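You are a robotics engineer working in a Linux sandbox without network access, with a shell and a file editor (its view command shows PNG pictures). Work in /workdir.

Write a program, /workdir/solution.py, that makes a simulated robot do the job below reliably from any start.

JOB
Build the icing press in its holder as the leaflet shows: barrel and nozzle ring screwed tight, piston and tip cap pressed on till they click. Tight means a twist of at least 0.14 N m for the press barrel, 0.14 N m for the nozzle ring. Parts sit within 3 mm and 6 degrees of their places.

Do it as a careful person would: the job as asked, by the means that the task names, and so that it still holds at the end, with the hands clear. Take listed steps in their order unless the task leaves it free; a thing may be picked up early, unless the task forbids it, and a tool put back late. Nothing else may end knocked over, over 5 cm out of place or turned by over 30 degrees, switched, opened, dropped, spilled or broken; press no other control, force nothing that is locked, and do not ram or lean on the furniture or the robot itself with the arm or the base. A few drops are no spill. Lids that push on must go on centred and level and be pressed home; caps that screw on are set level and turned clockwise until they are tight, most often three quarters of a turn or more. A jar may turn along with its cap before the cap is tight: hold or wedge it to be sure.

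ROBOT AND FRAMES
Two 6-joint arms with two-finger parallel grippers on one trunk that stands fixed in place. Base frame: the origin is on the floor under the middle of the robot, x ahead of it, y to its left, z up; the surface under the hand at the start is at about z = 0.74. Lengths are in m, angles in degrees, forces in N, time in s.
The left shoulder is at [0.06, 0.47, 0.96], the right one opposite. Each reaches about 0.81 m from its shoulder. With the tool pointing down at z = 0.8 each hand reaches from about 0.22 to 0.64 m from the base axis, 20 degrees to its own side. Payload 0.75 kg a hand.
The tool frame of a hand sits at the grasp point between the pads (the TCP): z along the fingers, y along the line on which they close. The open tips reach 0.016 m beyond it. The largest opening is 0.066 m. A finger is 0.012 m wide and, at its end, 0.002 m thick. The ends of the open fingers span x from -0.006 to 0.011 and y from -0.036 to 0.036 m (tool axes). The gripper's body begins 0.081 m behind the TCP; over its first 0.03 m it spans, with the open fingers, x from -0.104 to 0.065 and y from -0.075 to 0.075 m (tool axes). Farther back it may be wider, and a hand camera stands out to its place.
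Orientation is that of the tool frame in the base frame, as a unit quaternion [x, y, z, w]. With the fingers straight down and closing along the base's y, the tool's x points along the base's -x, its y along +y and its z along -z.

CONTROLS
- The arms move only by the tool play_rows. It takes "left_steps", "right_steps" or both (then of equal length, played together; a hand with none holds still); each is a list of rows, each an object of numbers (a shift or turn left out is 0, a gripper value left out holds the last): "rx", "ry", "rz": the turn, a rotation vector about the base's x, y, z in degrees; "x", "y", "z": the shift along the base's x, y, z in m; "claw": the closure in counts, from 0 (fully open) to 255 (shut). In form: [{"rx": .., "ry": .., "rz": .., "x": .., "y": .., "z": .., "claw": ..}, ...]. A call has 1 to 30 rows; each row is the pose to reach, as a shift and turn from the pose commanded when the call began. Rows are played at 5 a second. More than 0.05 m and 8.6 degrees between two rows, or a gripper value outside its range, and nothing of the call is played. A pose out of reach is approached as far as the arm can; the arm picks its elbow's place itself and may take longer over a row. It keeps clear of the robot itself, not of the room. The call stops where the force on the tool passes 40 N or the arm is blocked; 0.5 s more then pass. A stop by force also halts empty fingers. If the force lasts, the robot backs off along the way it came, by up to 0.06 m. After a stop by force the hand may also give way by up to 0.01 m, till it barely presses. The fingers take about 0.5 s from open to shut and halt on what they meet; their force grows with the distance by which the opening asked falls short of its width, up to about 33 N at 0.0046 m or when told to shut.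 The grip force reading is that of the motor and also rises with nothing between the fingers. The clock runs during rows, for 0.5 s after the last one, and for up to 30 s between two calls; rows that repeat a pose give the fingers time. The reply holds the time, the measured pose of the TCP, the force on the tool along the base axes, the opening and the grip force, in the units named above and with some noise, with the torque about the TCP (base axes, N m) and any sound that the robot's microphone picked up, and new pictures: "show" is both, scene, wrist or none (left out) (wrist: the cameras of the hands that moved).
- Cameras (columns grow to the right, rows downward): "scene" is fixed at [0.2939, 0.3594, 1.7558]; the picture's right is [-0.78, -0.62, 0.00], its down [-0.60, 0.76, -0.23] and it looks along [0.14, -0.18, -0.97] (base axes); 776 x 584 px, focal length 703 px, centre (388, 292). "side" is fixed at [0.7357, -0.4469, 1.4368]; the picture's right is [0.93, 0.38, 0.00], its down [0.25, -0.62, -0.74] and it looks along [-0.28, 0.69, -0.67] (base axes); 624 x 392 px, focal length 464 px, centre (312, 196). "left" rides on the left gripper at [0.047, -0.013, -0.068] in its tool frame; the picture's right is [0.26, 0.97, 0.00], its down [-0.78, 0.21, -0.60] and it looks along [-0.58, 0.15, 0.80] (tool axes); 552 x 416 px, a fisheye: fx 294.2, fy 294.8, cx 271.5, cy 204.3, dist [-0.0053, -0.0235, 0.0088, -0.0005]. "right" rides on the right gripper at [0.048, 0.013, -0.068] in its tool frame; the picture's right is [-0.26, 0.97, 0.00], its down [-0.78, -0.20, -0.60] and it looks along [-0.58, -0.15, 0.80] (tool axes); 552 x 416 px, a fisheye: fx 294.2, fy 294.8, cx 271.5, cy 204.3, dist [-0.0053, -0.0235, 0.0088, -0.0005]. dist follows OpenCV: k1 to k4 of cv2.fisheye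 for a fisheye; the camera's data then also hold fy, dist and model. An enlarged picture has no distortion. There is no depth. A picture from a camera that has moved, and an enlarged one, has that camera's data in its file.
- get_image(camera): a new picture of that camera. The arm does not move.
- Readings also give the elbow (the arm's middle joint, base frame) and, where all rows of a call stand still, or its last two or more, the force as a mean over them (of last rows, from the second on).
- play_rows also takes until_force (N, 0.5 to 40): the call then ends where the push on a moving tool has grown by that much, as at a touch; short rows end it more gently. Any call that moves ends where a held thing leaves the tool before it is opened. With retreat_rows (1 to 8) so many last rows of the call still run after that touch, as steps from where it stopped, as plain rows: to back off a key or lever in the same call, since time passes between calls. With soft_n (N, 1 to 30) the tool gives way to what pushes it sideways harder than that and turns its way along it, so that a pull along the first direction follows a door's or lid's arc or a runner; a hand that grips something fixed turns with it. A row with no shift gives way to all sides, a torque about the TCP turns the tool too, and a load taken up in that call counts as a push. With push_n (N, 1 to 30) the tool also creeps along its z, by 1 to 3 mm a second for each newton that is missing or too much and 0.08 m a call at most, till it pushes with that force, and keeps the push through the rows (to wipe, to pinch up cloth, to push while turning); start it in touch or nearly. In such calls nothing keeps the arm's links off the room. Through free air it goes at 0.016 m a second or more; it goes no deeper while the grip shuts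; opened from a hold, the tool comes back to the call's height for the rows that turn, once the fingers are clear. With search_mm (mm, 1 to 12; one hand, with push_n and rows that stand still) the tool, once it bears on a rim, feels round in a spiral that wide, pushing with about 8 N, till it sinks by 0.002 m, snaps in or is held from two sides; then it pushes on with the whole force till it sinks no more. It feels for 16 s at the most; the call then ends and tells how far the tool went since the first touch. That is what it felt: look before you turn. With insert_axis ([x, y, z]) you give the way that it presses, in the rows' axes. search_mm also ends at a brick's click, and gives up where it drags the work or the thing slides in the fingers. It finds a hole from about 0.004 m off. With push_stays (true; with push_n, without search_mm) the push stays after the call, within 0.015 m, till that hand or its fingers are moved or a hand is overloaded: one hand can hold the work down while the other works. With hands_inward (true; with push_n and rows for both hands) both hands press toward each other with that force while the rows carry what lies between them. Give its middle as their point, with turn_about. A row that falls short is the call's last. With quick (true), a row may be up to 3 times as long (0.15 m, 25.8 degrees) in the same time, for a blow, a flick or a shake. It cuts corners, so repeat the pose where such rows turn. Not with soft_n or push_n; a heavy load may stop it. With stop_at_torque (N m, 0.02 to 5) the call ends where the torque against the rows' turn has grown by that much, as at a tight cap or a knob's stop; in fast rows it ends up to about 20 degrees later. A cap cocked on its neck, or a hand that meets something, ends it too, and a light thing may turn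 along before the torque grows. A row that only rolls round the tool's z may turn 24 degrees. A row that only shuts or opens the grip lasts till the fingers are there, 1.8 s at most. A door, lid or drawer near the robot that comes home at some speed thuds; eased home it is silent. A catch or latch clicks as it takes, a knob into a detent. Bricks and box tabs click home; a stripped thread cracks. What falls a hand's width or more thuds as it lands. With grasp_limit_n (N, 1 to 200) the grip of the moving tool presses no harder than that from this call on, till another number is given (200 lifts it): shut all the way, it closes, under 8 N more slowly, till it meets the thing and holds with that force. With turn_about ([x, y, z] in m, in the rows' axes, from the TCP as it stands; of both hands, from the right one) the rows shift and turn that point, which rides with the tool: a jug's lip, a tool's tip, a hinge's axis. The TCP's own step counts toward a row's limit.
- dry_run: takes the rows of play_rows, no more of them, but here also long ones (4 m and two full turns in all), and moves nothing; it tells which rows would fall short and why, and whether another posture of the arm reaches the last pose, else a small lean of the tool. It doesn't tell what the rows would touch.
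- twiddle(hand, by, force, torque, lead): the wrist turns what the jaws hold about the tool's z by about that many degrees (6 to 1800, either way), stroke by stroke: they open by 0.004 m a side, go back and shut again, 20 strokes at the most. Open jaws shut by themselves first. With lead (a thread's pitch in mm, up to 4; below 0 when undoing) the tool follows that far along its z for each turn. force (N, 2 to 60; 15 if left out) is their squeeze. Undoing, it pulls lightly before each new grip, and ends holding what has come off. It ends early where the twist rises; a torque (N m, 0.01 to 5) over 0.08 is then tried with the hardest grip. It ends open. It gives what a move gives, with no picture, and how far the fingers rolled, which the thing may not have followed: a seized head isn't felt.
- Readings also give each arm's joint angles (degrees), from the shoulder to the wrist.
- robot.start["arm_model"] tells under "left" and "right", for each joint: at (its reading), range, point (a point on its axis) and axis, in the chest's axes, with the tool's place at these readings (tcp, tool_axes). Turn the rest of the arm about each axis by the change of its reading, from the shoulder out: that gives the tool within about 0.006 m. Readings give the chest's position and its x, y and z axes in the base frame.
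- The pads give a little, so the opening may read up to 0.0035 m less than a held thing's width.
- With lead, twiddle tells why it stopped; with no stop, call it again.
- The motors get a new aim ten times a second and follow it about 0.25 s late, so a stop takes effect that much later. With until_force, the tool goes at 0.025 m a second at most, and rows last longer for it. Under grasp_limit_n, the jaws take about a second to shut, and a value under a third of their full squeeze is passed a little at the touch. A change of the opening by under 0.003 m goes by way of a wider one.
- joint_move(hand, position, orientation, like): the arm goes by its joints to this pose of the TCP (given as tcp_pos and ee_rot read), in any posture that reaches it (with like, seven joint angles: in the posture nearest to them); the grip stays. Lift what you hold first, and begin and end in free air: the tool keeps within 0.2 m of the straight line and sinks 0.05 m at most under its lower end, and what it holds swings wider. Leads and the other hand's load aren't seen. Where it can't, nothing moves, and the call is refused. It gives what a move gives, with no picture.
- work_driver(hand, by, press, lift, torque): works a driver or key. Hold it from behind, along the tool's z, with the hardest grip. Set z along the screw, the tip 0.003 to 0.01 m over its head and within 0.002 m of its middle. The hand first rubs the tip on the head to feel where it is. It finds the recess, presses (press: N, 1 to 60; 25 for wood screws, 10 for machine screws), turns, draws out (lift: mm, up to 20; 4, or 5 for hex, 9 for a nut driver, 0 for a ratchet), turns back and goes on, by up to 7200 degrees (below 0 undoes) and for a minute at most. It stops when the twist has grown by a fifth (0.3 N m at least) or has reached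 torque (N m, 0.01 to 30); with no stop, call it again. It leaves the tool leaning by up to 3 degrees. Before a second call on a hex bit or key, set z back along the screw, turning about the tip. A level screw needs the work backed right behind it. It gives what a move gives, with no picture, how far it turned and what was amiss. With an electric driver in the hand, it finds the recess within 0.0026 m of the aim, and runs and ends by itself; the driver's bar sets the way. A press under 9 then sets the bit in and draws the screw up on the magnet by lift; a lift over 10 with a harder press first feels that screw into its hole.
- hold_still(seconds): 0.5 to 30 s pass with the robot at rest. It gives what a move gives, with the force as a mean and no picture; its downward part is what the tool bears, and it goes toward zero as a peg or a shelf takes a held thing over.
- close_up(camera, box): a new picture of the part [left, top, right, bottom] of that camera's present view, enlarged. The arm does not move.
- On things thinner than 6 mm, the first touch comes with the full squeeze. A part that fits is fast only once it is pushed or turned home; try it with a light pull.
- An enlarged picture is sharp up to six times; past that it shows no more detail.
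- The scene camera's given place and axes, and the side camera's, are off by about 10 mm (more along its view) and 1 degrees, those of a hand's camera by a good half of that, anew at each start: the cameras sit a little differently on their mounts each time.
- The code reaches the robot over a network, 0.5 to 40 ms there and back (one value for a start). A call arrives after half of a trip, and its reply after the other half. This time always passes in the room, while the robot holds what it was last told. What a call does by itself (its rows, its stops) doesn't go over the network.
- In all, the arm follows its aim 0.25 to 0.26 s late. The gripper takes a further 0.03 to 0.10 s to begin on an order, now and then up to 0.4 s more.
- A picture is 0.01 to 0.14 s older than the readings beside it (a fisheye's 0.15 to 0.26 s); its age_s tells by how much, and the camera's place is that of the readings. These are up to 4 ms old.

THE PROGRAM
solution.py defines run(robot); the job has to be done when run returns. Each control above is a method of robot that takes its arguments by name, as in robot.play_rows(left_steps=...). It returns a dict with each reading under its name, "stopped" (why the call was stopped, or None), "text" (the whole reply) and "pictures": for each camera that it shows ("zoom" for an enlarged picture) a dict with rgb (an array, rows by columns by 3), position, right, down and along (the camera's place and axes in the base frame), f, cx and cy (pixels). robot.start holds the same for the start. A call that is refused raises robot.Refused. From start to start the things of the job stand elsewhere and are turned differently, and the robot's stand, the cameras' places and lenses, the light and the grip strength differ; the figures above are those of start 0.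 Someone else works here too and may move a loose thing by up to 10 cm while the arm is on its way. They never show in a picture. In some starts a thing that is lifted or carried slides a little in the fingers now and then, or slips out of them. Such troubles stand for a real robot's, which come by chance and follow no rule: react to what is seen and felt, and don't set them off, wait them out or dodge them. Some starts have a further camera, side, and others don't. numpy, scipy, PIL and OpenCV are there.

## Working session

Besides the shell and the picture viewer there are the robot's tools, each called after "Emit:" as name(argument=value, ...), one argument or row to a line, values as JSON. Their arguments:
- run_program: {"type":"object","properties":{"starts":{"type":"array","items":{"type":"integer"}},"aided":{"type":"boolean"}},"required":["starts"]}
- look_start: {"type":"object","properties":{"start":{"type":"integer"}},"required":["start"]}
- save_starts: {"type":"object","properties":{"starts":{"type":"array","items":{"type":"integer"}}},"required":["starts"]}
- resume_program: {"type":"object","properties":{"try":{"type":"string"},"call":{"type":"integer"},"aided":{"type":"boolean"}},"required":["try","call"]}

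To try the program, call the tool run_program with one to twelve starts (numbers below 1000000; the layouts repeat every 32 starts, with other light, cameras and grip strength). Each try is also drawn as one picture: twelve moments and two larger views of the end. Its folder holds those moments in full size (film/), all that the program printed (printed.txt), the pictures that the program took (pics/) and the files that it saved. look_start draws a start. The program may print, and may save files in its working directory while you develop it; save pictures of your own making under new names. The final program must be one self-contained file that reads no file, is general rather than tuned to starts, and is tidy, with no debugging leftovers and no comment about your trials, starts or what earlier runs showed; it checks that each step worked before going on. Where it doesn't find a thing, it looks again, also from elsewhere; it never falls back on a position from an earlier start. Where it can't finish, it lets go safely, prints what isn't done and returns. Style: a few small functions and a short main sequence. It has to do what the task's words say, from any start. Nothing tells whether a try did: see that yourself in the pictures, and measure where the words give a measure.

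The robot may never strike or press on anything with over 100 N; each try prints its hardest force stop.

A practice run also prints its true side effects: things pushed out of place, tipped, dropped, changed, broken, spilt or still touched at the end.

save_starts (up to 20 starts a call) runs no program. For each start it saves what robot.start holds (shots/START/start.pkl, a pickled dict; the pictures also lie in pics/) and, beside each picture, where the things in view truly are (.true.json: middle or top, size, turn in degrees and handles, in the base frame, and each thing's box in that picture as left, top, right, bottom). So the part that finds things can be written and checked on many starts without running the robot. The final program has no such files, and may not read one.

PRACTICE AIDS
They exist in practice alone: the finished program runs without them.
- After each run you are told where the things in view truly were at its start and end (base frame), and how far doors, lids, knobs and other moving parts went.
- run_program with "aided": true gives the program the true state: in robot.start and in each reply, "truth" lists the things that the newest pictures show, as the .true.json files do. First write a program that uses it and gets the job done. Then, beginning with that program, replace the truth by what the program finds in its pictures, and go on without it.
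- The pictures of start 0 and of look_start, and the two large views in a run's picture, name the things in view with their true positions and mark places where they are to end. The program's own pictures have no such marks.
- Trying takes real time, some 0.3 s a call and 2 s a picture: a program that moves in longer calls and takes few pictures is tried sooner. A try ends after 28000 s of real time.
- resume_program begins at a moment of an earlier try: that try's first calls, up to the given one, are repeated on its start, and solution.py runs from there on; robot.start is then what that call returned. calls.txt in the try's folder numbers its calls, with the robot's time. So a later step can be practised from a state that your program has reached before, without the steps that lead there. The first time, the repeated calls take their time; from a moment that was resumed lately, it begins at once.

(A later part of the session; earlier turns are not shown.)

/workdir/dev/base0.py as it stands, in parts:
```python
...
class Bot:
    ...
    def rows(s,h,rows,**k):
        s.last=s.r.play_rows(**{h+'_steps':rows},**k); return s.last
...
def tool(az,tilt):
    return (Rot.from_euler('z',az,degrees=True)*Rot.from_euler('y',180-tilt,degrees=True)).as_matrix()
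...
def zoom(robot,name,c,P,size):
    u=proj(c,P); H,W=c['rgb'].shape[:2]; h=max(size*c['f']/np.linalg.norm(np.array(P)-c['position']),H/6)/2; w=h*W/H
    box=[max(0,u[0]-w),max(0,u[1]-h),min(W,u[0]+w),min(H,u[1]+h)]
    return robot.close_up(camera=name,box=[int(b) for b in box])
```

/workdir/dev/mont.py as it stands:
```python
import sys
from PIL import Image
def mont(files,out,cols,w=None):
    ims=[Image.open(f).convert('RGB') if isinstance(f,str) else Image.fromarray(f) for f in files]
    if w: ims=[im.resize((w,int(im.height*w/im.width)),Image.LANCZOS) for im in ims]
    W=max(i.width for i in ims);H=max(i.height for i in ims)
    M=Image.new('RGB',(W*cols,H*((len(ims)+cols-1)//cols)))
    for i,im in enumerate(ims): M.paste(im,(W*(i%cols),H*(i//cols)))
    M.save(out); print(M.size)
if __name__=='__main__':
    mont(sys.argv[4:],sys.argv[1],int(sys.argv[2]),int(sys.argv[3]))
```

```bash
cd /workdir; d=$(ls -d runs/*/ | tail -1); head -63 $d/printed.txt; ls $d/pics/*.png | tail -14; python3 dev/mont.py view/a.png 4 0 $(ls $d/pics/*.png | tail -14 | sed -n '1p;2p;3p;5p;6p;7p;9p;10p;11p;12p;13p;14p')
```

```text
/workdir/runs/004_start10
x 1 [ 0.1 -0.2 -2.3] [41.1, 25.8, 0.0, 74.2, 1.3, 80.4, 1.1] [-0.9, 1.6, 0.3]
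x 2 [-0.6  0.  -4.2] [41.1, 26.1, 0.0, 74.2, 1.3, 80.6, 1.1] [-2.2, 1.3, -1.4]
x 3 [-0.4  0.  -4.2] [41.1, 26.1, 0.0, 74.2, 1.3, 80.6, 1.0] [-2.5, 1.6, -0.2]
x 4 [ 0.5 -0.6 -4. ] [41.1, 26.2, 0.0, 73.9, 1.3, 80.6, 0.9] [-2.3, 1.7, 0.0]
x 5 [ 1.7 -1.  -3.6] [41.1, 26.4, 0.0, 73.5, 1.2, 80.8, 0.9] [-2.4, 3.3, 0.1]
x 6 [ 2.8 -1.5 -4.3] [41.0, 26.6, 0.0, 73.2, 1.2, 80.8, 0.9] [-1.7, 3.3, -1.2]
x 7 [ 3.6 -1.  -4.2] [40.9, 26.8, 0.0, 73.1, 1.2, 80.9, 0.8] [-2.9, 2.8, -0.2]
x 6 [ 3.8 -1.  -4.3] [40.9, 26.8, 0.0, 73.0, 1.2, 80.9, 0.7] [-2.6, 2.8, -0.6]
x 5 [ 3.9 -1.  -4.2] [40.9, 26.8, 0.0, 73.0, 1.2, 80.9, 0.7] [-2.2, 2.2, -0.9]
x 4 [ 3.9 -1.  -4.2] [40.9, 26.8, 0.0, 73.0, 1.2, 80.9, 0.7] [-0.8, 1.3, 0.4]
x 3 [ 4.  -1.1 -4.3] [40.9, 26.8, 0.0, 73.0, 1.2, 80.9, 0.7] [-0.7, 0.6, 0.7]
x 2 [ 3.9 -0.8 -5.6] [40.9, 26.8, 0.0, 73.3, 1.2, 80.7, 0.8] [1.7, -2.0, -0.4]
x 1 [ 3.8 -0.7 -5.7] [40.9, 26.8, 0.0, 73.3, 1.2, 80.7, 0.8] [2.2, -2.7, 0.1]
x 0 [ 2.9 -0.1 -7.3] [40.9, 26.8, 0.0, 73.6, 1.2, 80.5, 0.9] [2.1, -2.0, 0.8]
x -1 [ 2.3  0.3 -8.3] [40.9, 26.8, 0.0, 73.8, 1.2, 80.5, 0.9] [2.3, -2.4, 0.8]
x -2 [  0.8   1.2 -10.6] [40.9, 26.8, 0.0, 74.3, 1.2, 80.3, 1.0] [2.6, -1.3, 0.2]
x -3 [ -0.3   0.7 -11.2] [41.1, 26.7, 0.0, 74.5, 1.2, 80.3, 1.1] [2.9, -2.2, 0.3]
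x -2 [ -0.4   0.7 -11.3] [41.1, 26.7, 0.0, 74.5, 1.2, 80.3, 1.1] [2.6, -1.9, 0.6]
x -1 [ -0.4   0.7 -11.2] [41.1, 26.7, 0.0, 74.5, 1.2, 80.3, 1.1] [0.0, -0.2, -0.8]
x 0 [ -0.6   0.9 -11. ] [41.1, 26.7, 0.0, 74.5, 1.2, 80.4, 1.1] [-0.1, 0.5, -1.3]
y 1 [ 0.  -0.1  0.2] [41.1, 26.7, 0.0, 74.5, 1.2, 80.4, 1.1] [-0.6, 0.9, -1.5]
y 2 [ 0.3 -0.3  0.3] [41.1, 26.7, 0.0, 74.5, 1.2, 80.3, 1.1] [1.7, -1.9, 0.3]
y 3 [ 0.5 -0.4  0.3] [41.1, 26.6, 0.0, 74.5, 1.2, 80.2, 1.0] [2.2, -3.0, 0.2]
y 4 [ 0.4 -0.3  0.3] [41.1, 26.6, 0.0, 74.5, 1.2, 80.2, 1.0] [1.6, -1.9, -0.5]
y 5 [-0.1  0.2 -0.4] [41.1, 26.6, 0.0, 74.7, 1.2, 80.2, 0.9] [3.3, -2.8, 0.0]
y 6 [-0.8  1.7 -0.7] [41.0, 26.4, 0.0, 75.2, 1.2, 80.0, 0.8] [2.7, -2.9, -0.1]
y 7 [-0.1  3.1 -1.1] [40.8, 26.2, 0.0, 75.4, 1.2, 79.8, 0.7] [1.9, -3.2, 0.0]
y 6 [ 0.   3.3 -1.1] [40.8, 26.2, 0.0, 75.5, 1.2, 79.8, 0.7] [2.2, -2.4, -0.9]
y 5 [-0.4  3.6 -1. ] [40.8, 26.2, 0.0, 75.5, 1.2, 79.9, 0.6] [-0.6, 0.6, -1.2]
y 4 [-0.3  3.6 -0.8] [40.8, 26.2, 0.0, 75.4, 1.2, 79.9, 0.6] [-1.4, 0.6, -0.5]
y 3 [0.1 3.2 0.6] [40.8, 26.2, 0.0, 75.1, 1.2, 80.1, 0.6] [-1.5, 1.9, -1.9]
y 2 [0.3 3.1 1.2] [40.8, 26.2, 0.0, 75.0, 1.2, 80.2, 0.7] [-1.9, 1.3, -1.6]
y 1 [1.2 2.3 2.4] [40.8, 26.2, 0.0, 74.8, 1.2, 80.2, 0.8] [-2.1, 1.7, -1.1]
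y 0 [1.1 1.7 3.4] [40.9, 26.2, 0.0, 74.6, 1.2, 80.3, 0.9] [-2.2, 1.8, -1.4]
y -1 [1.1 1.5 3.5] [40.9, 26.2, 0.0, 74.6, 1.2, 80.3, 0.9] [-2.1, 0.9, -1.1]
y -2 [1.9 0.5 5.6] [40.9, 26.2, 0.0, 74.2, 1.2, 80.5, 0.9] [-2.4, 3.0, 0.3]
y -3 [ 1.7 -0.8  6.9] [41.0, 26.2, 0.0, 73.9, 1.2, 80.6, 1.0] [-2.4, 1.7, -0.4]
y -2 [ 1.8 -0.9  7. ] [41.0, 26.2, 0.0, 73.9, 1.2, 80.6, 1.0] [-2.4, 3.0, -0.4]
y -1 [ 1.9 -1.1  7. ] [41.0, 26.2, 0.0, 73.9, 1.2, 80.5, 1.0] [0.7, -0.7, 0.7]
y 0 [ 2.  -1.3  6.8] [41.0, 26.2, 0.0, 73.9, 1.2, 80.5, 1.0] [1.0, -1.0, 0.5]
z 1 [-0.1  0.1 -0.1] [41.1, 26.2, 0.0, 73.9, 1.2, 80.5, 1.0] [1.5, -0.9, 1.0]
z 2 [-0.5  0.4 -0.1] [41.1, 26.2, 0.0, 73.9, 1.2, 80.6, 1.0] [0.3, -0.3, -0.4]
z 3 [-1.   1.  -0.2] [41.1, 26.2, 0.0, 73.9, 1.2, 80.8, 1.0] [-1.2, 0.4, -0.1]
z 4 [-1.4  1.3 -0.1] [41.1, 26.2, 0.0, 73.9, 1.2, 80.9, 1.0] [-1.0, -0.2, -0.5]
z 5 [-1.3  1.3  0.8] [41.1, 26.2, 0.0, 73.7, 1.2, 81.2, 1.0] [-1.6, 2.1, -0.5]
z 6 [-1.2  1.1  1.8] [41.1, 26.2, 0.0, 73.5, 1.2, 81.4, 1.0] [-2.2, 1.8, -0.9]
z 7 [-1.4  1.1  1.9] [41.1, 26.2, 0.0, 73.5, 1.2, 81.5, 1.0] [-0.8, 0.1, -0.6]
z 6 [-1.3  1.1  2. ] [41.1, 26.2, 0.0, 73.5, 1.2, 81.5, 1.0] [-0.3, 0.1, -0.7]
z 5 [-0.9  0.7  2. ] [41.1, 26.2, 0.0, 73.5, 1.2, 81.3, 1.0] [0.1, -0.7, -0.5]
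z 4 [-0.1  0.2  2.3] [41.1, 26.2, 0.0, 73.5, 1.2, 81.1, 1.0] [-0.7, 0.1, 1.2]
z 3 [0.  0.1 2.2] [41.1, 26.2, 0.0, 73.5, 1.2, 81.0, 1.0] [1.5, -0.3, -0.2]
z 2 [ 0.3 -0.2  2.2] [41.1, 26.2, 0.0, 73.5, 1.2, 80.9, 1.0] [1.8, -0.4, 0.5]
z 1 [ 0.4 -0.6  2. ] [41.1, 26.2, 0.0, 73.5, 1.2, 80.8, 1.0] [0.7, 0.1, 0.6]
z 0 [ 0.7 -0.8  1.9] [41.1, 26.2, 0.0, 73.5, 1.2, 80.6, 1.0] [1.2, -0.4, 0.7]
z -1 [ 0.3 -0.3  0. ] [41.1, 26.2, 0.0, 73.9, 1.2, 80.3, 1.1] [0.8, -1.2, 1.6]
z -2 [ 0.4 -0.4 -0.1] [41.1, 26.2, 0.0, 73.9, 1.2, 80.3, 1.1] [-0.1, -0.7, 0.5]
z -3 [ 0.   0.1 -2.3] [41.1, 26.2, 0.0, 74.4, 1.2, 79.9, 1.1] [1.3, -0.8, 0.8]
z -2 [-0.2  0.2 -2.3] [41.1, 26.2, 0.0, 74.4, 1.2, 80.0, 1.1] [0.1, 0.1, 0.6]
z -1 [-0.8  0.3 -2.5] [41.1, 26.2, 0.0, 74.4, 1.2, 80.1, 1.1] [-1.0, 0.2, 0.2]
z 0 [-1.2  1.1 -2.4] [41.1, 26.2, 0.0, 74.4, 1.2, 80.4, 1.1] [-1.2, 1.0, -1.0]
[-0.0012  0.001  -0.0021]
34.85026812553406
runs/004_start10//pics/076_right.png
runs/004_start10//pics/077_zoom.png
runs/004_start10//pics/079_right.png
runs/004_start10//pics/080_zoom.png
runs/004_start10//pics/082_right.png
runs/004_start10//pics/083_zoom.png
runs/004_start10//pics/086_right.png
runs/004_start10//pics/087_zoom.png
runs/004_start10//pics/089_right.png
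runs/004_start10//pics/090_zoom.png
runs/004_start10//pics/091_left.png
runs/004_start10//pics/093_zoom.png
runs/004_start10//pics/094_left.png
runs/004_start10//pics/095_side.png
(2496, 1656)
```

View /workdir/view/a.png

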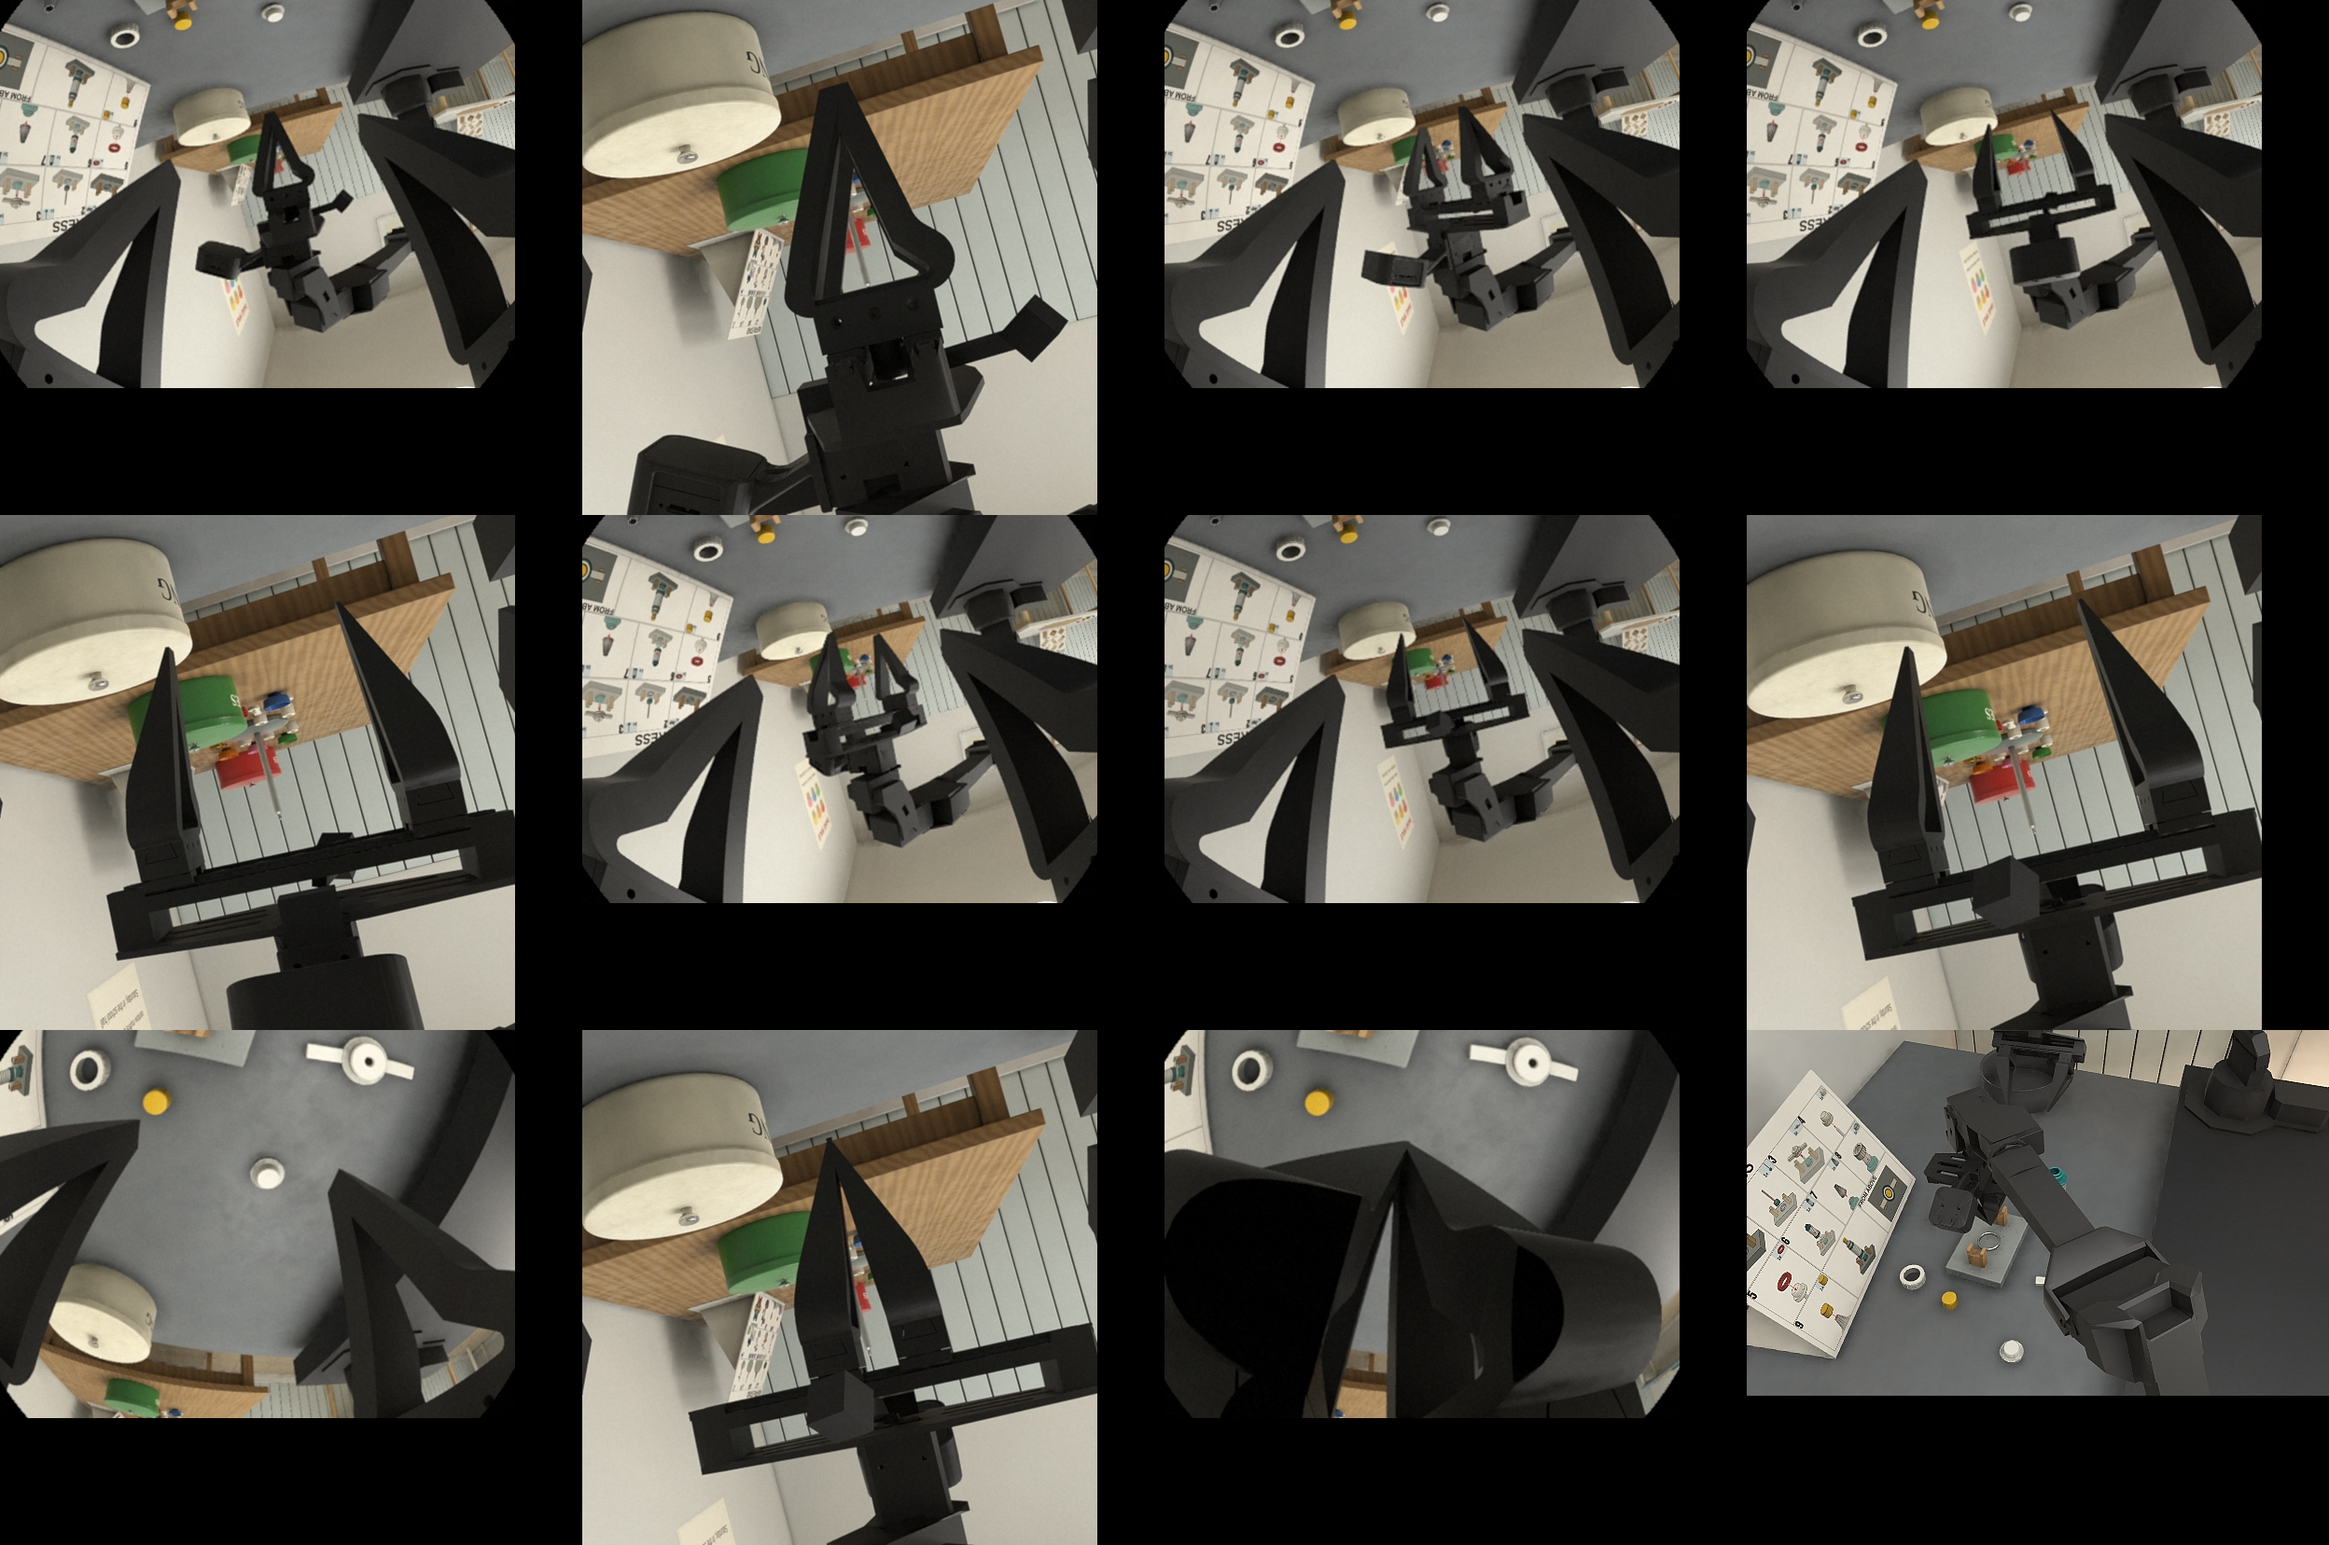

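```bash
cd /workdir; cat > dev/kin0.py <<'E'
def Rz(a): return Rot.from_euler('z',a,degrees=True).as_matrix()
def Ry(a): return Rot.from_euler('y',a,degrees=True).as_matrix()
UP,FORE,HAND,BEND=np.hypot(.3,.06),.3,.1997,np.degrees(np.arctan2(.06,.3))
class Arm:
    def __init__(s,robot,h):
        s.r=robot;s.h=h;s.sg=np.array([-1,1,1,-1,1,-1]) if h=='left' else np.ones(6);s.sh=np.array([.06,.47 if h=='left' else -.47,.96])
        s.log=[];s.read(robot.start); s.qc=s.q.copy()
    def fk(s,q):
        A=Rz(q[0]);B=A@Ry(q[1]+q[2]);R=B@Rz(q[3])@Ry(q[4])@Rz(q[5])
        return s.sh+UP*(A@Ry(q[1]+BEND))[:,2]+FORE*B[:,2]+HAND*R[:,2],R
    def ik(s,p,R):
        w=p-HAND*R[:,2]-s.sh;d=np.linalg.norm(w)
        e=np.degrees(np.arccos((d*d-UP**2-FORE**2)/(2*UP*FORE)))
        a=np.degrees(np.arctan2(np.hypot(*w[:2]),w[2])-np.arccos((d*d+UP**2-FORE**2)/(2*UP*d)))
        q=[np.degrees(np.arctan2(w[1],w[0])),a-BEND,e+BEND]
        return np.r_[q,Rot.from_matrix((Rz(q[0])@Ry(q[1]+q[2])).T@R).as_euler('ZYZ',degrees=True)]
    def read(s,r):
        s.last=r;s.p=np.array(r[s.h+'_tcp_pos']);s.R=Rot.from_quat(r[s.h+'_ee_rot']).as_matrix()
        s.qr=np.delete(r[s.h+'_joint angles'],2)*s.sg; s.q=s.ik(s.p,s.R)
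    def sync(s,p,R):
        r=s.r.joint_move(hand=s.h,position=list(map(float,p)),orientation=list(Rot.from_matrix(R).as_quat()));s.read(r);s.qc=s.ik(np.array(p),R);return r
    def play(s,qs,claw=None,**k):
        p0,R0=s.fk(s.qc);rows=[]
        for q in qs:
            p,R=s.fk(q);rows.append(dict(zip(['x','y','z','rx','ry','rz'],map(float,np.r_[p-p0,Rot.from_matrix(R@R0.T).as_rotvec(degrees=True)]))))
            if claw is not None: rows[-1]['claw']=claw
        r=s.r.play_rows(**{s.h+'_steps':rows},**k);s.read(r);s.qc=np.array(qs[-1],float)
        if r['stopped']: print('STOP',r['stopped'])
        s.log.append((s.qc.copy(),s.q.copy(),s.qr.copy(),r[s.h+'_ft_force'],r[s.h+'_ft_torque'],r['time_s']));return r
    def goq(s,q,**k):
        n=int(np.abs(q-s.qc).sum()/7)+1;qs=np.linspace(s.qc,q,n+1)[1:]
        n=max(n,int(np.abs(q-s.qc)[:3].sum()/4)+1);qs=np.linspace(s.qc,q,n+1)[1:]
        for i in range(0,n,30): r=s.play(qs[i:i+30],**k)
        return r
    def go(s,p,R,**k): return s.goq(s.ik(np.array(p),R),**k)
E
cat dev/base0.py dev/kin0.py - > solution.py <<'E'
def run(robot):
    a=Arm(robot,'left');b=Arm(robot,'right')
    b.sync([.3,-.4,1.05],tool(0,0))
    r=a.sync([.4,.2,1.0],tool(-40,0))
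    print(a.qc,a.q,a.qr)
    print(robot.dry_run(left_steps=[{'x':0}])['text']);print(robot.dry_run(left_steps=[{'x':0.5}])['text'])
    for p,t in [([.38,.18,.9],0),([.5,.03,.9],25)]:
        a.go(p,tool(-42,t))
        for k,sg in enumerate([np.array([1,1,-1,1,1,1]),np.array([1,1,1,-1,-1,1])]):
            for st in ([-3,3,.3,.3,.3,.3,.3,.3,.6,-1,-1,-.3,-.3,-.3,-.3,-.3,-.3,-.6,-1] if k==0 else [-2,-1,2,1,1,1,-4,4]):
                a.play([a.qc+st*sg])
    pickle.dump(a.log,open('log.pkl','wb'))
E
cat > dev/fr.py <<'E'
import pickle,sys,numpy as np
np.set_printoptions(formatter={'float':lambda x:f'{x:5.2f}'},linewidth=200)
L=pickle.load(open(sys.argv[1]+'/log.pkl','rb'))
for i in range(len(L)):
    if len(sys.argv)>2 and i%28 not in (1,2,26,27): continue
    print('%4.1f'%(L[i][0]-L[i-1][0])[0],L[i][1]-L[i-1][1] if i%28 else L[i][1],'lag',L[i][0]-L[i][1])
E
```

```text
(no output)
```

Emit:
run_program(
  starts=[10,5,8],
  aided=true,
)

```text
start 10: the program crashed; ended at 23 s after 31 calls; force stops 0; side effects: none; picture: runs/005_start10/film.png
truly, at the start (base frame, m): press holder middle [0.472, 0.002, 0.774], turned -92.0 degrees; plunger middle [0.329, -0.047, 0.789], turned 118.0 degrees; winged press head middle [0.303, 0.035, 0.75], turned 12.0 degrees; piston seal middle [0.515, -0.299, 0.744], turned 78.0 degrees; star nozzle middle [0.599, -0.039, 0.76], turned 162.0 degrees; piston middle [0.363, 0.194, 0.75], turned 96.0 degrees; press barrel middle [0.383, -0.14, 0.793], turned 101.0 degrees; nozzle ring middle [0.583, 0.108, 0.749], turned -11.0 degrees; tip cap middle [0.498, 0.135, 0.75], turned -9.0 degrees
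truly, at the end (base frame, m): press holder middle [0.472, 0.002, 0.774], turned -92.0 degrees; plunger middle [0.329, -0.047, 0.789], turned 118.0 degrees; winged press head middle [0.303, 0.035, 0.75], turned 12.0 degrees; piston seal middle [0.515, -0.299, 0.744], turned 78.0 degrees; star nozzle middle [0.599, -0.039, 0.76], turned 162.0 degrees; piston middle [0.363, 0.194, 0.75], turned 96.0 degrees; press barrel middle [0.383, -0.14, 0.793], turned 101.0 degrees; nozzle ring middle [0.583, 0.108, 0.749], turned -11.0 degrees; tip cap middle [0.498, 0.135, 0.75], turned -9.0 degrees; cake tin middle [0.57, -0.51, 0.777], turned -90.0 degrees; press leaflet middle [0.759, 0.092, 0.873], turned -82.0 degrees; lid middle [0.58, 0.51, 0.828], turned -90.0 degrees; biscuit tin middle [0.58, 0.51, 0.782], turned -90.0 degrees
[-38.4537  15.1108  81.4516   0.      83.4376   1.5463] [-38.6765  16.941   81.4403   0.0274  83.6835   1.3058] [-38.7  17.1  81.2  -0.   83.8   1.4]
every row is in reach
left hand would fall short: row 1 (row 1: the arm is stretched; short by 0.354 m and 0.0 degrees; no clear posture reaches the last pose from here)
Traceback (most recent call last):
  File "solution.py", line 74, in run
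    a.play([a.qc+st*sg])
    ~~~~~~^^^^^^^^^^^^^^
  File "solution.py", line 55, in play
    r=s.r.play_rows(**{s.h+'_steps':rows},**k);s.read(r);s.qc=np.array(qs[-1],float)
Refused: row 1 steps farther than a row can; nothing moved

start 5: the program crashed; ended at 22 s after 31 calls; force stops 0; side effects: none; picture: runs/005_start5/film.png
truly, at the start (base frame, m): press holder middle [0.523, 0.215, 0.774], turned 140.0 degrees; plunger middle [0.367, 0.362, 0.789], turned -146.0 degrees; winged press head middle [0.45, -0.04, 0.75], turned -174.0 degrees; piston seal middle [0.557, 0.074, 0.744], turned 38.0 degrees; star nozzle middle [0.584, -0.077, 0.76], turned 129.0 degrees; piston middle [0.581, 0.351, 0.75], turned 167.0 degrees; press barrel middle [0.287, 0.193, 0.793], turned -58.0 degrees; nozzle ring middle [0.384, 0.514, 0.749], turned 41.0 degrees; tip cap middle [0.382, -0.138, 0.75], turned 164.0 degrees; cake tin middle [0.57, -0.31, 0.777], turned -90.0 degrees
truly, at the end (base frame, m): press holder middle [0.523, 0.215, 0.774], turned 140.0 degrees; plunger middle [0.367, 0.362, 0.789], turned -146.0 degrees; winged press head middle [0.45, -0.04, 0.75], turned -174.0 degrees; piston seal middle [0.557, 0.074, 0.744], turned 38.0 degrees; star nozzle middle [0.584, -0.077, 0.76], turned 129.0 degrees; piston middle [0.581, 0.351, 0.75], turned 167.0 degrees; press barrel middle [0.287, 0.193, 0.793], turned -58.0 degrees; nozzle ring middle [0.384, 0.514, 0.749], turned 41.0 degrees; tip cap middle [0.382, -0.138, 0.75], turned 164.0 degrees; cake tin middle [0.57, -0.31, 0.777], turned -90.0 degrees; press leaflet middle [0.807, 0.227, 0.873], turned -90.0 degrees
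[-38.4537  15.1108  81.4516   0.      83.4376   1.5463] [-38.6986  15.4519  82.5301   0.0251  83.7218   1.0686] [-38.7  15.6  82.4   0.1  83.8   1.1]
every row is in reach
left hand would fall short: row 1 (row 1: the arm is stretched; short by 0.355 m and 0.0 degrees; no clear posture reaches the last pose from here)
Traceback (most recent call last):
  File "solution.py", line 74, in run
    a.play([a.qc+st*sg])
    ~~~~~~^^^^^^^^^^^^^^
  File "solution.py", line 55, in play
    r=s.r.play_rows(**{s.h+'_steps':rows},**k);s.read(r);s.qc=np.array(qs[-1],float)
Refused: row 1 steps farther than a row can; nothing moved

start 8: the program crashed; ended at 24 s after 31 calls; force stops 0; side effects: none; picture: runs/005_start8/film.png
truly, at the start (base frame, m): press holder middle [0.542, 0.071, 0.774], turned 13.0 degrees; plunger middle [0.455, 0.379, 0.789], turned -37.0 degrees; winged press head middle [0.536, -0.164, 0.75], turned -93.0 degrees; piston seal middle [0.712, -0.181, 0.744], turned -113.0 degrees; star nozzle middle [0.384, 0.02, 0.76], turned -177.0 degrees; piston middle [0.353, 0.228, 0.75], turned -25.0 degrees; press barrel middle [0.538, 0.216, 0.793], turned 99.0 degrees; nozzle ring middle [0.478, 0.306, 0.749], turned -108.0 degrees; tip cap middle [0.537, -0.032, 0.75], turned 157.0 degrees
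truly, at the end (base frame, m): press holder middle [0.542, 0.071, 0.774], turned 13.0 degrees; plunger middle [0.455, 0.379, 0.789], turned -37.0 degrees; winged press head middle [0.536, -0.164, 0.75], turned -93.0 degrees; piston seal middle [0.712, -0.181, 0.744], turned -113.0 degrees; star nozzle middle [0.384, 0.02, 0.76], turned -177.0 degrees; piston middle [0.353, 0.228, 0.75], turned -25.0 degrees; press barrel middle [0.538, 0.216, 0.793], turned 99.0 degrees; nozzle ring middle [0.478, 0.306, 0.749], turned -108.0 degrees; tip cap middle [0.537, -0.032, 0.75], turned 157.0 degrees; cake tin middle [0.62, -0.41, 0.777], turned -90.0 degrees; press leaflet middle [0.796, 0.118, 0.873], turned -90.0 degrees
[-38.4537  15.1108  81.4516   0.      83.4376   1.5463] [-38.7419  15.4947  81.7032  -0.0418  83.6354   1.1411] [-38.8  15.6  81.5  -0.   83.8   1.2]
every row is in reach
left hand would fall short: row 1 (row 1: the arm is stretched; short by 0.354 m and 0.0 degrees; no clear posture reaches the last pose from here)
Traceback (most recent call last):
  File "solution.py", line 74, in run
    a.play([a.qc+st*sg])
    ~~~~~~^^^^^^^^^^^^^^
  File "solution.py", line 55, in play
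    r=s.r.play_rows(**{s.h+'_steps':rows},**k);s.read(r);s.qc=np.array(qs[-1],float)
Refused: row 1 steps farther than a row can; nothing moved
```

```bash
cd /workdir; ds=($(ls -d runs/*/ | tail -3)); ls -ld --time-style=full-iso ${ds[@]}; python3 dev/fr.py ${ds[0]};  python3 dev/fr.py ${ds[1]} 1;  python3 dev/fr.py ${ds[2]} 1
```

```text
drwxr-xr-x 4 agent agent 4096 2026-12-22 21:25:28.822278036 +0000 runs/005_start10/
drwxr-xr-x 4 agent agent 4096 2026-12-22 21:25:25.266278196 +0000 runs/005_start5/
drwxr-xr-x 4 agent agent 4096 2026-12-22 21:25:24.858278214 +0000 runs/005_start8/Traceback (most recent call last):
  File "/workdir/dev/fr.py", line 3, in <module>
    L=pickle.load(open(sys.argv[1]+'/log.pkl','rb'))
                  ~~~~^^^^^^^^^^^^^^^^^^^^^^^^^^^^^
FileNotFoundError: [Errno 2] No such file or directory: 'runs/005_start10//log.pkl'
Traceback (most recent call last):
  File "/workdir/dev/fr.py", line 3, in <module>
    L=pickle.load(open(sys.argv[1]+'/log.pkl','rb'))
                  ~~~~^^^^^^^^^^^^^^^^^^^^^^^^^^^^^
FileNotFoundError: [Errno 2] No such file or directory: 'runs/005_start5//log.pkl'
Traceback (most recent call last):
  File "/workdir/dev/fr.py", line 3, in <module>
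    L=pickle.load(open(sys.argv[1]+'/log.pkl','rb'))
                  ~~~~^^^^^^^^^^^^^^^^^^^^^^^^^^^^^
FileNotFoundError: [Errno 2] No such file or directory: 'runs/005_start8//log.pkl'
```

```bash
cd /workdir; sed -i 's/a.play(\[a.qc+st\*sg\])/a.play([a.qc+st*sg] if abs(st)<2 else [a.qc+st*sg*f for f in (1\/3,2\/3,1)])/; /dry_run/d; /print(a.qc/d' solution.py; python3 - <<'E'
import pickle,numpy as np
v=[]
for s in range(32):
    d=pickle.load(open(f'shots/{s}/start.pkl','rb'))
    for h in('left','right'):
        m=d['arm_model'][h];P=np.array(m['point']);q=m['at'];u=P[3]-P[1];f=P[5]-P[3];T=np.array(m['tool_axes'])
        v.append([np.linalg.norm(u),np.linalg.norm(f),*(T@(m['tcp']-P[5])),np.degrees(np.arctan2(u[:2]@f[:2]/np.linalg.norm(f[:2]),u[2]))-q[1],np.degrees(np.arctan2(np.linalg.norm(f[:2]),f[2]))-q[1]-q[3],*d['chest position'],d['chest axes'][0][1]])
np.set_printoptions(precision=5,suppress=True,linewidth=200);print(np.mean(v,0),np.std(v,0))
E
```

```text
[ 0.30585  0.3      0.00009  0.       0.19975 11.22753 -0.00098 -0.       0.00003  0.95998 -0.0001 ] [0.00003 0.00004 0.00004 0.00004 0.00002 0.00565 0.00871 0.00008 0.00009 0.00011 0.0001 ]
```

Emit:
run_program(
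  starts=[10,5],
  aided=true,
)

```text
start 10: the program ran to its end; ended at 53 s after 58 calls; force stops 0; side effects: none; picture: runs/006_start10/film.png
truly, at the start (base frame, m): press holder middle [0.472, 0.002, 0.774], turned -92.0 degrees; plunger middle [0.329, -0.047, 0.789], turned 118.0 degrees; winged press head middle [0.303, 0.035, 0.75], turned 12.0 degrees; piston seal middle [0.515, -0.299, 0.744], turned 78.0 degrees; star nozzle middle [0.599, -0.039, 0.76], turned 162.0 degrees; piston middle [0.363, 0.194, 0.75], turned 96.0 degrees; press barrel middle [0.383, -0.14, 0.793], turned 101.0 degrees; nozzle ring middle [0.583, 0.108, 0.749], turned -11.0 degrees; tip cap middle [0.498, 0.135, 0.75], turned -9.0 degrees
truly, at the end (base frame, m): press holder middle [0.472, 0.002, 0.774], turned -92.0 degrees; plunger middle [0.329, -0.047, 0.789], turned 118.0 degrees; winged press head middle [0.303, 0.035, 0.75], turned 12.0 degrees; piston seal middle [0.515, -0.299, 0.744], turned 78.0 degrees; star nozzle middle [0.599, -0.039, 0.76], turned 162.0 degrees; piston middle [0.363, 0.194, 0.75], turned 96.0 degrees; press barrel middle [0.383, -0.14, 0.793], turned 101.0 degrees; nozzle ring middle [0.583, 0.108, 0.749], turned -11.0 degrees; tip cap middle [0.498, 0.135, 0.75], turned -9.0 degrees; press leaflet middle [0.759, 0.092, 0.873], turned -82.0 degrees; cake tin middle [0.57, -0.51, 0.777], turned -90.0 degrees

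start 5: the program ran to its end; ended at 52 s after 58 calls; force stops 0; side effects: none; picture: runs/006_start5/film.png
truly, at the start (base frame, m): press holder middle [0.523, 0.215, 0.774], turned 140.0 degrees; plunger middle [0.367, 0.362, 0.789], turned -146.0 degrees; winged press head middle [0.45, -0.04, 0.75], turned -174.0 degrees; piston seal middle [0.557, 0.074, 0.744], turned 38.0 degrees; star nozzle middle [0.584, -0.077, 0.76], turned 129.0 degrees; piston middle [0.581, 0.351, 0.75], turned 167.0 degrees; press barrel middle [0.287, 0.193, 0.793], turned -58.0 degrees; nozzle ring middle [0.384, 0.514, 0.749], turned 41.0 degrees; tip cap middle [0.382, -0.138, 0.75], turned 164.0 degrees; cake tin middle [0.57, -0.31, 0.777], turned -90.0 degrees
truly, at the end (base frame, m): press holder middle [0.523, 0.215, 0.774], turned 140.0 degrees; plunger middle [0.367, 0.362, 0.789], turned -146.0 degrees; winged press head middle [0.45, -0.04, 0.75], turned -174.0 degrees; piston seal middle [0.557, 0.074, 0.744], turned 38.0 degrees; star nozzle middle [0.584, -0.077, 0.76], turned 129.0 degrees; piston middle [0.581, 0.351, 0.75], turned 167.0 degrees; press barrel middle [0.287, 0.193, 0.793], turned -58.0 degrees; nozzle ring middle [0.384, 0.514, 0.749], turned 41.0 degrees; tip cap middle [0.382, -0.138, 0.75], turned 164.0 degrees; cake tin middle [0.57, -0.31, 0.777], turned -90.0 degrees; press leaflet middle [0.807, 0.227, 0.873], turned -90.0 degrees
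```

```bash
cd /workdir; ds=($(ls -d runs/*/ | tail -2)); python3 dev/fr.py ${ds[0]};  python3 dev/fr.py ${ds[1]} 1
```

```text
 4.3 [-41.85 20.00 94.52  0.01 66.10  0.09] lag [-0.34 -0.23 -0.22 -0.01 -0.16 -0.28]
-3.0 [-3.03 -1.39  2.80 -2.75 -2.99 -2.99] lag [-0.31 -1.85 -0.02 -0.26 -0.17 -0.28]
 3.0 [ 2.45  1.40 -1.99  2.59  2.85  2.49] lag [ 0.24 -0.25 -1.03  0.15 -0.02  0.23]
 0.3 [ 0.18  0.38 -0.15  0.43  0.05  0.25] lag [ 0.36 -0.33 -1.18  0.02  0.23  0.28]
 0.3 [ 0.47  0.31 -0.40  0.32  0.32  0.33] lag [ 0.19 -0.33 -1.08  0.00  0.21  0.24]
 0.3 [ 0.27  0.08 -0.11  0.13  0.06  0.36] lag [ 0.23 -0.11 -1.27  0.18  0.45  0.18]
 0.3 [ 0.32  0.54 -0.59  0.31  0.64  0.30] lag [ 0.21 -0.35 -0.98  0.17  0.11  0.18]
 0.3 [ 0.20  0.24 -0.19  0.48  0.10  0.15] lag [ 0.31 -0.29 -1.10 -0.01  0.31  0.33]
 0.3 [ 0.41  0.17 -0.25 -0.03  0.55  0.43] lag [ 0.20 -0.16 -1.14  0.32  0.06  0.20]
 0.6 [ 0.51  0.73 -0.68  0.74  0.52  0.73] lag [ 0.29 -0.29 -1.06  0.18  0.14  0.07]
-1.0 [-0.41  0.04  0.06 -0.57 -0.75 -0.59] lag [-0.30 -1.33 -0.12 -0.25 -0.11 -0.33]
-1.0 [-1.17 -0.59  1.01 -0.99 -1.07 -1.39] lag [-0.13 -1.74 -0.13 -0.26 -0.04  0.05]
-0.3 [-0.06 -0.36  0.27 -0.55 -0.22 -0.08] lag [-0.37 -1.68 -0.10 -0.01 -0.11 -0.16]
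-0.3 [-0.35 -0.17  0.16 -0.08 -0.14 -0.17] lag [-0.32 -1.81  0.03 -0.23 -0.27 -0.30]
-0.3 [-0.38 -0.17  0.08 -0.36 -0.04 -0.27] lag [-0.24 -1.94  0.25 -0.16 -0.53 -0.33]
-0.3 [-0.36 -0.45  0.58 -0.02 -0.75 -0.82] lag [-0.18 -1.79 -0.03 -0.44 -0.08  0.19]
-0.3 [-0.29 -0.33  0.18 -0.31 -0.09 -0.06] lag [-0.18 -1.77  0.09 -0.43 -0.29 -0.05]
-0.3 [-0.20 -0.42  0.50 -0.49 -0.51  0.02] lag [-0.29 -1.65 -0.11 -0.24 -0.08 -0.37]
-0.6 [-0.54 -0.68  0.68 -0.80 -0.69 -0.80] lag [-0.35 -1.57 -0.19 -0.04  0.01 -0.17]
-1.0 [-1.24 -0.74  0.87 -0.56 -1.01 -0.98] lag [-0.10 -1.83 -0.05 -0.48  0.02 -0.19]
-2.0 [-1.75 -1.97 -1.24  1.42  1.94 -1.92] lag [-0.36 -1.87 -0.81  0.10  0.07 -0.28]
-1.0 [-0.85 -1.14 -0.98  0.72  1.14 -0.79] lag [-0.51 -1.72 -0.83  0.38 -0.07 -0.49]
 2.0 [ 1.15  0.42  1.51 -1.21 -2.16  1.19] lag [ 0.34 -0.14 -0.34 -0.41  0.09  0.32]
 1.0 [ 1.09  0.94  1.13 -1.21 -1.23  1.30] lag [ 0.25 -0.08 -0.47 -0.20  0.32  0.01]
 1.0 [ 0.87  1.28  0.36 -0.85 -0.29  0.68] lag [ 0.37 -0.36  0.17 -0.34 -0.39  0.33]
 1.0 [ 1.06  0.83  1.25 -1.19 -1.18  0.89] lag [ 0.31 -0.19 -0.08 -0.16 -0.21  0.44]
-4.0 [-3.53 -2.76 -2.67  3.69  3.40 -3.20] lag [-0.15 -1.43 -1.41  0.15  0.40 -0.36]
 4.0 [ 3.48  2.80  2.88 -3.53 -3.71  3.31] lag [ 0.37 -0.23 -0.29 -0.32  0.11  0.33]
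-2.3 [-45.12 42.12 61.93  1.42 52.93 -4.14] lag [-0.35 -0.34 -1.64  0.42  0.05 -0.11]
-3.0 [-3.46 -1.03  1.22 -2.07 -2.35 -3.37] lag [ 0.11 -2.30  0.14 -0.51 -0.60  0.26]
 3.0 [ 2.96  1.16 -1.58  2.18  2.19  3.08] lag [ 0.15 -0.47 -1.28  0.31  0.21  0.17]
 0.3 [ 0.04  0.30 -0.32  0.62  0.32  0.25] lag [ 0.41 -0.46 -1.25 -0.01  0.19  0.22]
 0.3 [ 0.53  0.44 -0.60  0.00  0.49  0.54] lag [ 0.18 -0.60 -0.95  0.29  0.00 -0.02]
 0.3 [ 0.03  0.14 -0.06  0.72  0.09  0.09] lag [ 0.45 -0.44 -1.20 -0.13  0.21  0.19]
 0.3 [ 0.47  0.26 -0.08  0.11  0.07  0.38] lag [ 0.28 -0.40 -1.42  0.06  0.44  0.12]
 0.3 [ 0.26  0.56 -0.82  0.24  0.89  0.30] lag [ 0.32 -0.66 -0.89  0.12 -0.15  0.12]
 0.3 [ 0.57  0.14 -0.17 -0.01  0.08  0.58] lag [ 0.05 -0.50 -1.03  0.42  0.07 -0.16]
 0.6 [ 0.31  0.65 -0.57  1.09  0.62  0.09] lag [ 0.34 -0.55 -1.05 -0.06  0.05  0.35]
-1.0 [-0.32  0.03 -0.01 -1.11 -0.33 -0.13] lag [-0.34 -1.58 -0.04  0.05 -0.62 -0.52]
-1.0 [-1.34 -0.37  1.14 -0.45 -1.13 -1.41] lag [ 0.00 -2.21 -0.18 -0.50 -0.49 -0.11]
-0.3 [-0.03 -0.14  0.15 -0.82 -0.24 -0.16] lag [-0.27 -2.37 -0.03  0.02 -0.55 -0.25]
-0.3 [-0.30 -0.32  0.33 -0.09 -0.35 -0.37] lag [-0.26 -2.35 -0.05 -0.19 -0.50 -0.18]
-0.3 [-0.38 -0.55  0.83 -0.06 -1.04 -0.70] lag [-0.19 -2.09 -0.59 -0.42  0.23  0.22]
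-0.3 [-0.22 -0.14  0.08 -0.37  0.14 -0.20] lag [-0.27 -2.25 -0.37 -0.36 -0.20  0.12]
-0.3 [-0.35 -0.44  0.35 -0.13 -0.43 -0.36] lag [-0.22 -2.11 -0.41 -0.53 -0.08  0.19]
-0.3 [-0.38  0.01 -0.02 -0.34  0.19 -0.37] lag [-0.14 -2.42 -0.09 -0.48 -0.57  0.26]
-0.6 [-0.58 -0.64  0.35 -0.71 -0.55 -0.55] lag [-0.16 -2.38  0.16 -0.37 -0.62  0.21]
-1.0 [-1.08 -1.33  1.77 -0.81 -1.71 -0.99] lag [-0.08 -2.04 -0.61 -0.57  0.09  0.20]
-2.0 [-1.89 -1.96 -1.42  1.43  2.03 -1.77] lag [-0.19 -2.08 -1.19  0.01  0.06 -0.03]
-1.0 [-0.96 -0.91 -1.18  0.87  1.12 -0.69] lag [-0.23 -2.17 -1.01  0.14 -0.06 -0.35]
 2.0 [ 1.50  0.21  1.19 -1.69 -1.77  1.43] lag [ 0.28 -0.37 -0.20 -0.17 -0.29  0.22]
 1.0 [ 1.13  1.34  0.50 -0.87 -0.53  0.92] lag [ 0.14 -0.71  0.30 -0.29 -0.75  0.30]
 1.0 [ 0.98  1.02  0.96 -1.12 -1.07  0.82] lag [ 0.17 -0.74  0.34 -0.17 -0.68  0.49]
 1.0 [ 0.99  0.91  1.07 -1.02 -1.09  1.10] lag [ 0.17 -0.64  0.27 -0.14 -0.59  0.39]
-4.0 [-3.54 -2.63 -2.29  3.45  3.16 -3.20] lag [-0.29 -2.01 -1.44  0.41  0.25 -0.41]
 4.0 [ 3.53  2.28  3.10 -3.05 -3.84  3.17] lag [ 0.17 -0.29 -0.54 -0.54  0.08  0.42]
-3.0 [-3.01 -1.59  2.92 -2.60 -3.23 -3.06] lag [-0.16 -1.69  0.12 -0.44 -0.40 -0.05]
 3.0 [ 2.60  1.30 -1.58  2.62  2.43  2.53] lag [ 0.24  0.01 -1.30 -0.05  0.17  0.42]
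-4.0 [-3.98 -2.94 -2.75  4.03  3.89 -4.19] lag [ 0.20 -1.37 -1.54 -0.10  0.37  0.36]
 4.0 [ 3.78  2.69  2.86 -3.85 -3.83  3.89] lag [ 0.43 -0.06 -0.39 -0.25  0.20  0.47]
-3.0 [-3.06 -1.24  2.01 -2.60 -2.92 -2.73] lag [-0.22 -2.26 -0.16 -0.22 -0.18 -0.36]
 3.0 [ 2.85  0.95 -1.28  2.54  2.17  2.68] lag [-0.07 -0.21 -1.88  0.24  0.65 -0.04]
-4.0 [-4.00 -2.44 -2.21  4.21  3.09 -4.01] lag [-0.09 -2.39 -1.26 -0.08  0.29  0.00]
 4.0 [ 3.68  2.11  2.83 -3.56 -3.47  3.53] lag [ 0.23 -0.50 -0.10 -0.52 -0.24  0.47]
```

```bash
cd /workdir
sed -i 's/^UP,FORE,HAND,BEND=.*/UP,FORE,HAND,BEND=.30585,.3,.19975,11.228/' dev/kin0.py
cat dev/base0.py dev/kin0.py - > solution.py <<'E'
def run(robot):
    a=Arm(robot,'left');b=Arm(robot,'right')
    b.sync([.28,-.33,.92],tool(45,30))
    a.sync([.28,.36,.88],tool(-50,30))
    th={t['name']:t for t in robot.get_image(camera='scene')['truth']}
    out=[]
    names=['press holder','plunger','winged press head','piston','piston seal','press barrel','star nozzle','nozzle ring','tip cap']
    for cam in ['scene','side','left','right']:
        c=robot.get_image(camera=cam)['pictures'][cam]; out.append((cam,None,c))
        for n in names:
            try: out.append((cam,n,zoom(robot,cam,c,th[n]['centre'],1.25*max(th[n]['size']))['pictures']['zoom']))
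            except robot.Refused as e: print(cam,n,e)
    pickle.dump((th,out),open('views.pkl','wb'))
E
```

```text
(no output)
```

Emit:
run_program(
  starts=[10],
  aided=true,
)

```text
start 10: the program ran to its end; ended at 6 s after 43 calls; force stops 0; side effects: none; picture: runs/007_start10/film.png
truly, at the start (base frame, m): press holder middle [0.472, 0.002, 0.774], turned -92.0 degrees; plunger middle [0.329, -0.047, 0.789], turned 118.0 degrees; winged press head middle [0.303, 0.035, 0.75], turned 12.0 degrees; piston seal middle [0.515, -0.299, 0.744], turned 78.0 degrees; star nozzle middle [0.599, -0.039, 0.76], turned 162.0 degrees; piston middle [0.363, 0.194, 0.75], turned 96.0 degrees; press barrel middle [0.383, -0.14, 0.793], turned 101.0 degrees; nozzle ring middle [0.583, 0.108, 0.749], turned -11.0 degrees; tip cap middle [0.498, 0.135, 0.75], turned -9.0 degrees
truly, at the end (base frame, m): press holder middle [0.472, 0.002, 0.774], turned -92.0 degrees; plunger middle [0.329, -0.047, 0.789], turned 118.0 degrees; winged press head middle [0.303, 0.035, 0.75], turned 12.0 degrees; piston seal middle [0.515, -0.299, 0.744], turned 78.0 degrees; star nozzle middle [0.599, -0.039, 0.76], turned 162.0 degrees; piston middle [0.363, 0.194, 0.75], turned 96.0 degrees; press barrel middle [0.383, -0.14, 0.793], turned 101.0 degrees; nozzle ring middle [0.583, 0.108, 0.749], turned -11.0 degrees; tip cap middle [0.498, 0.135, 0.75], turned -9.0 degrees; lid middle [0.58, 0.51, 0.828], turned -90.0 degrees; biscuit tin middle [0.58, 0.51, 0.782], turned -90.0 degrees; cake tin middle [0.57, -0.51, 0.777], turned -90.0 degrees
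```

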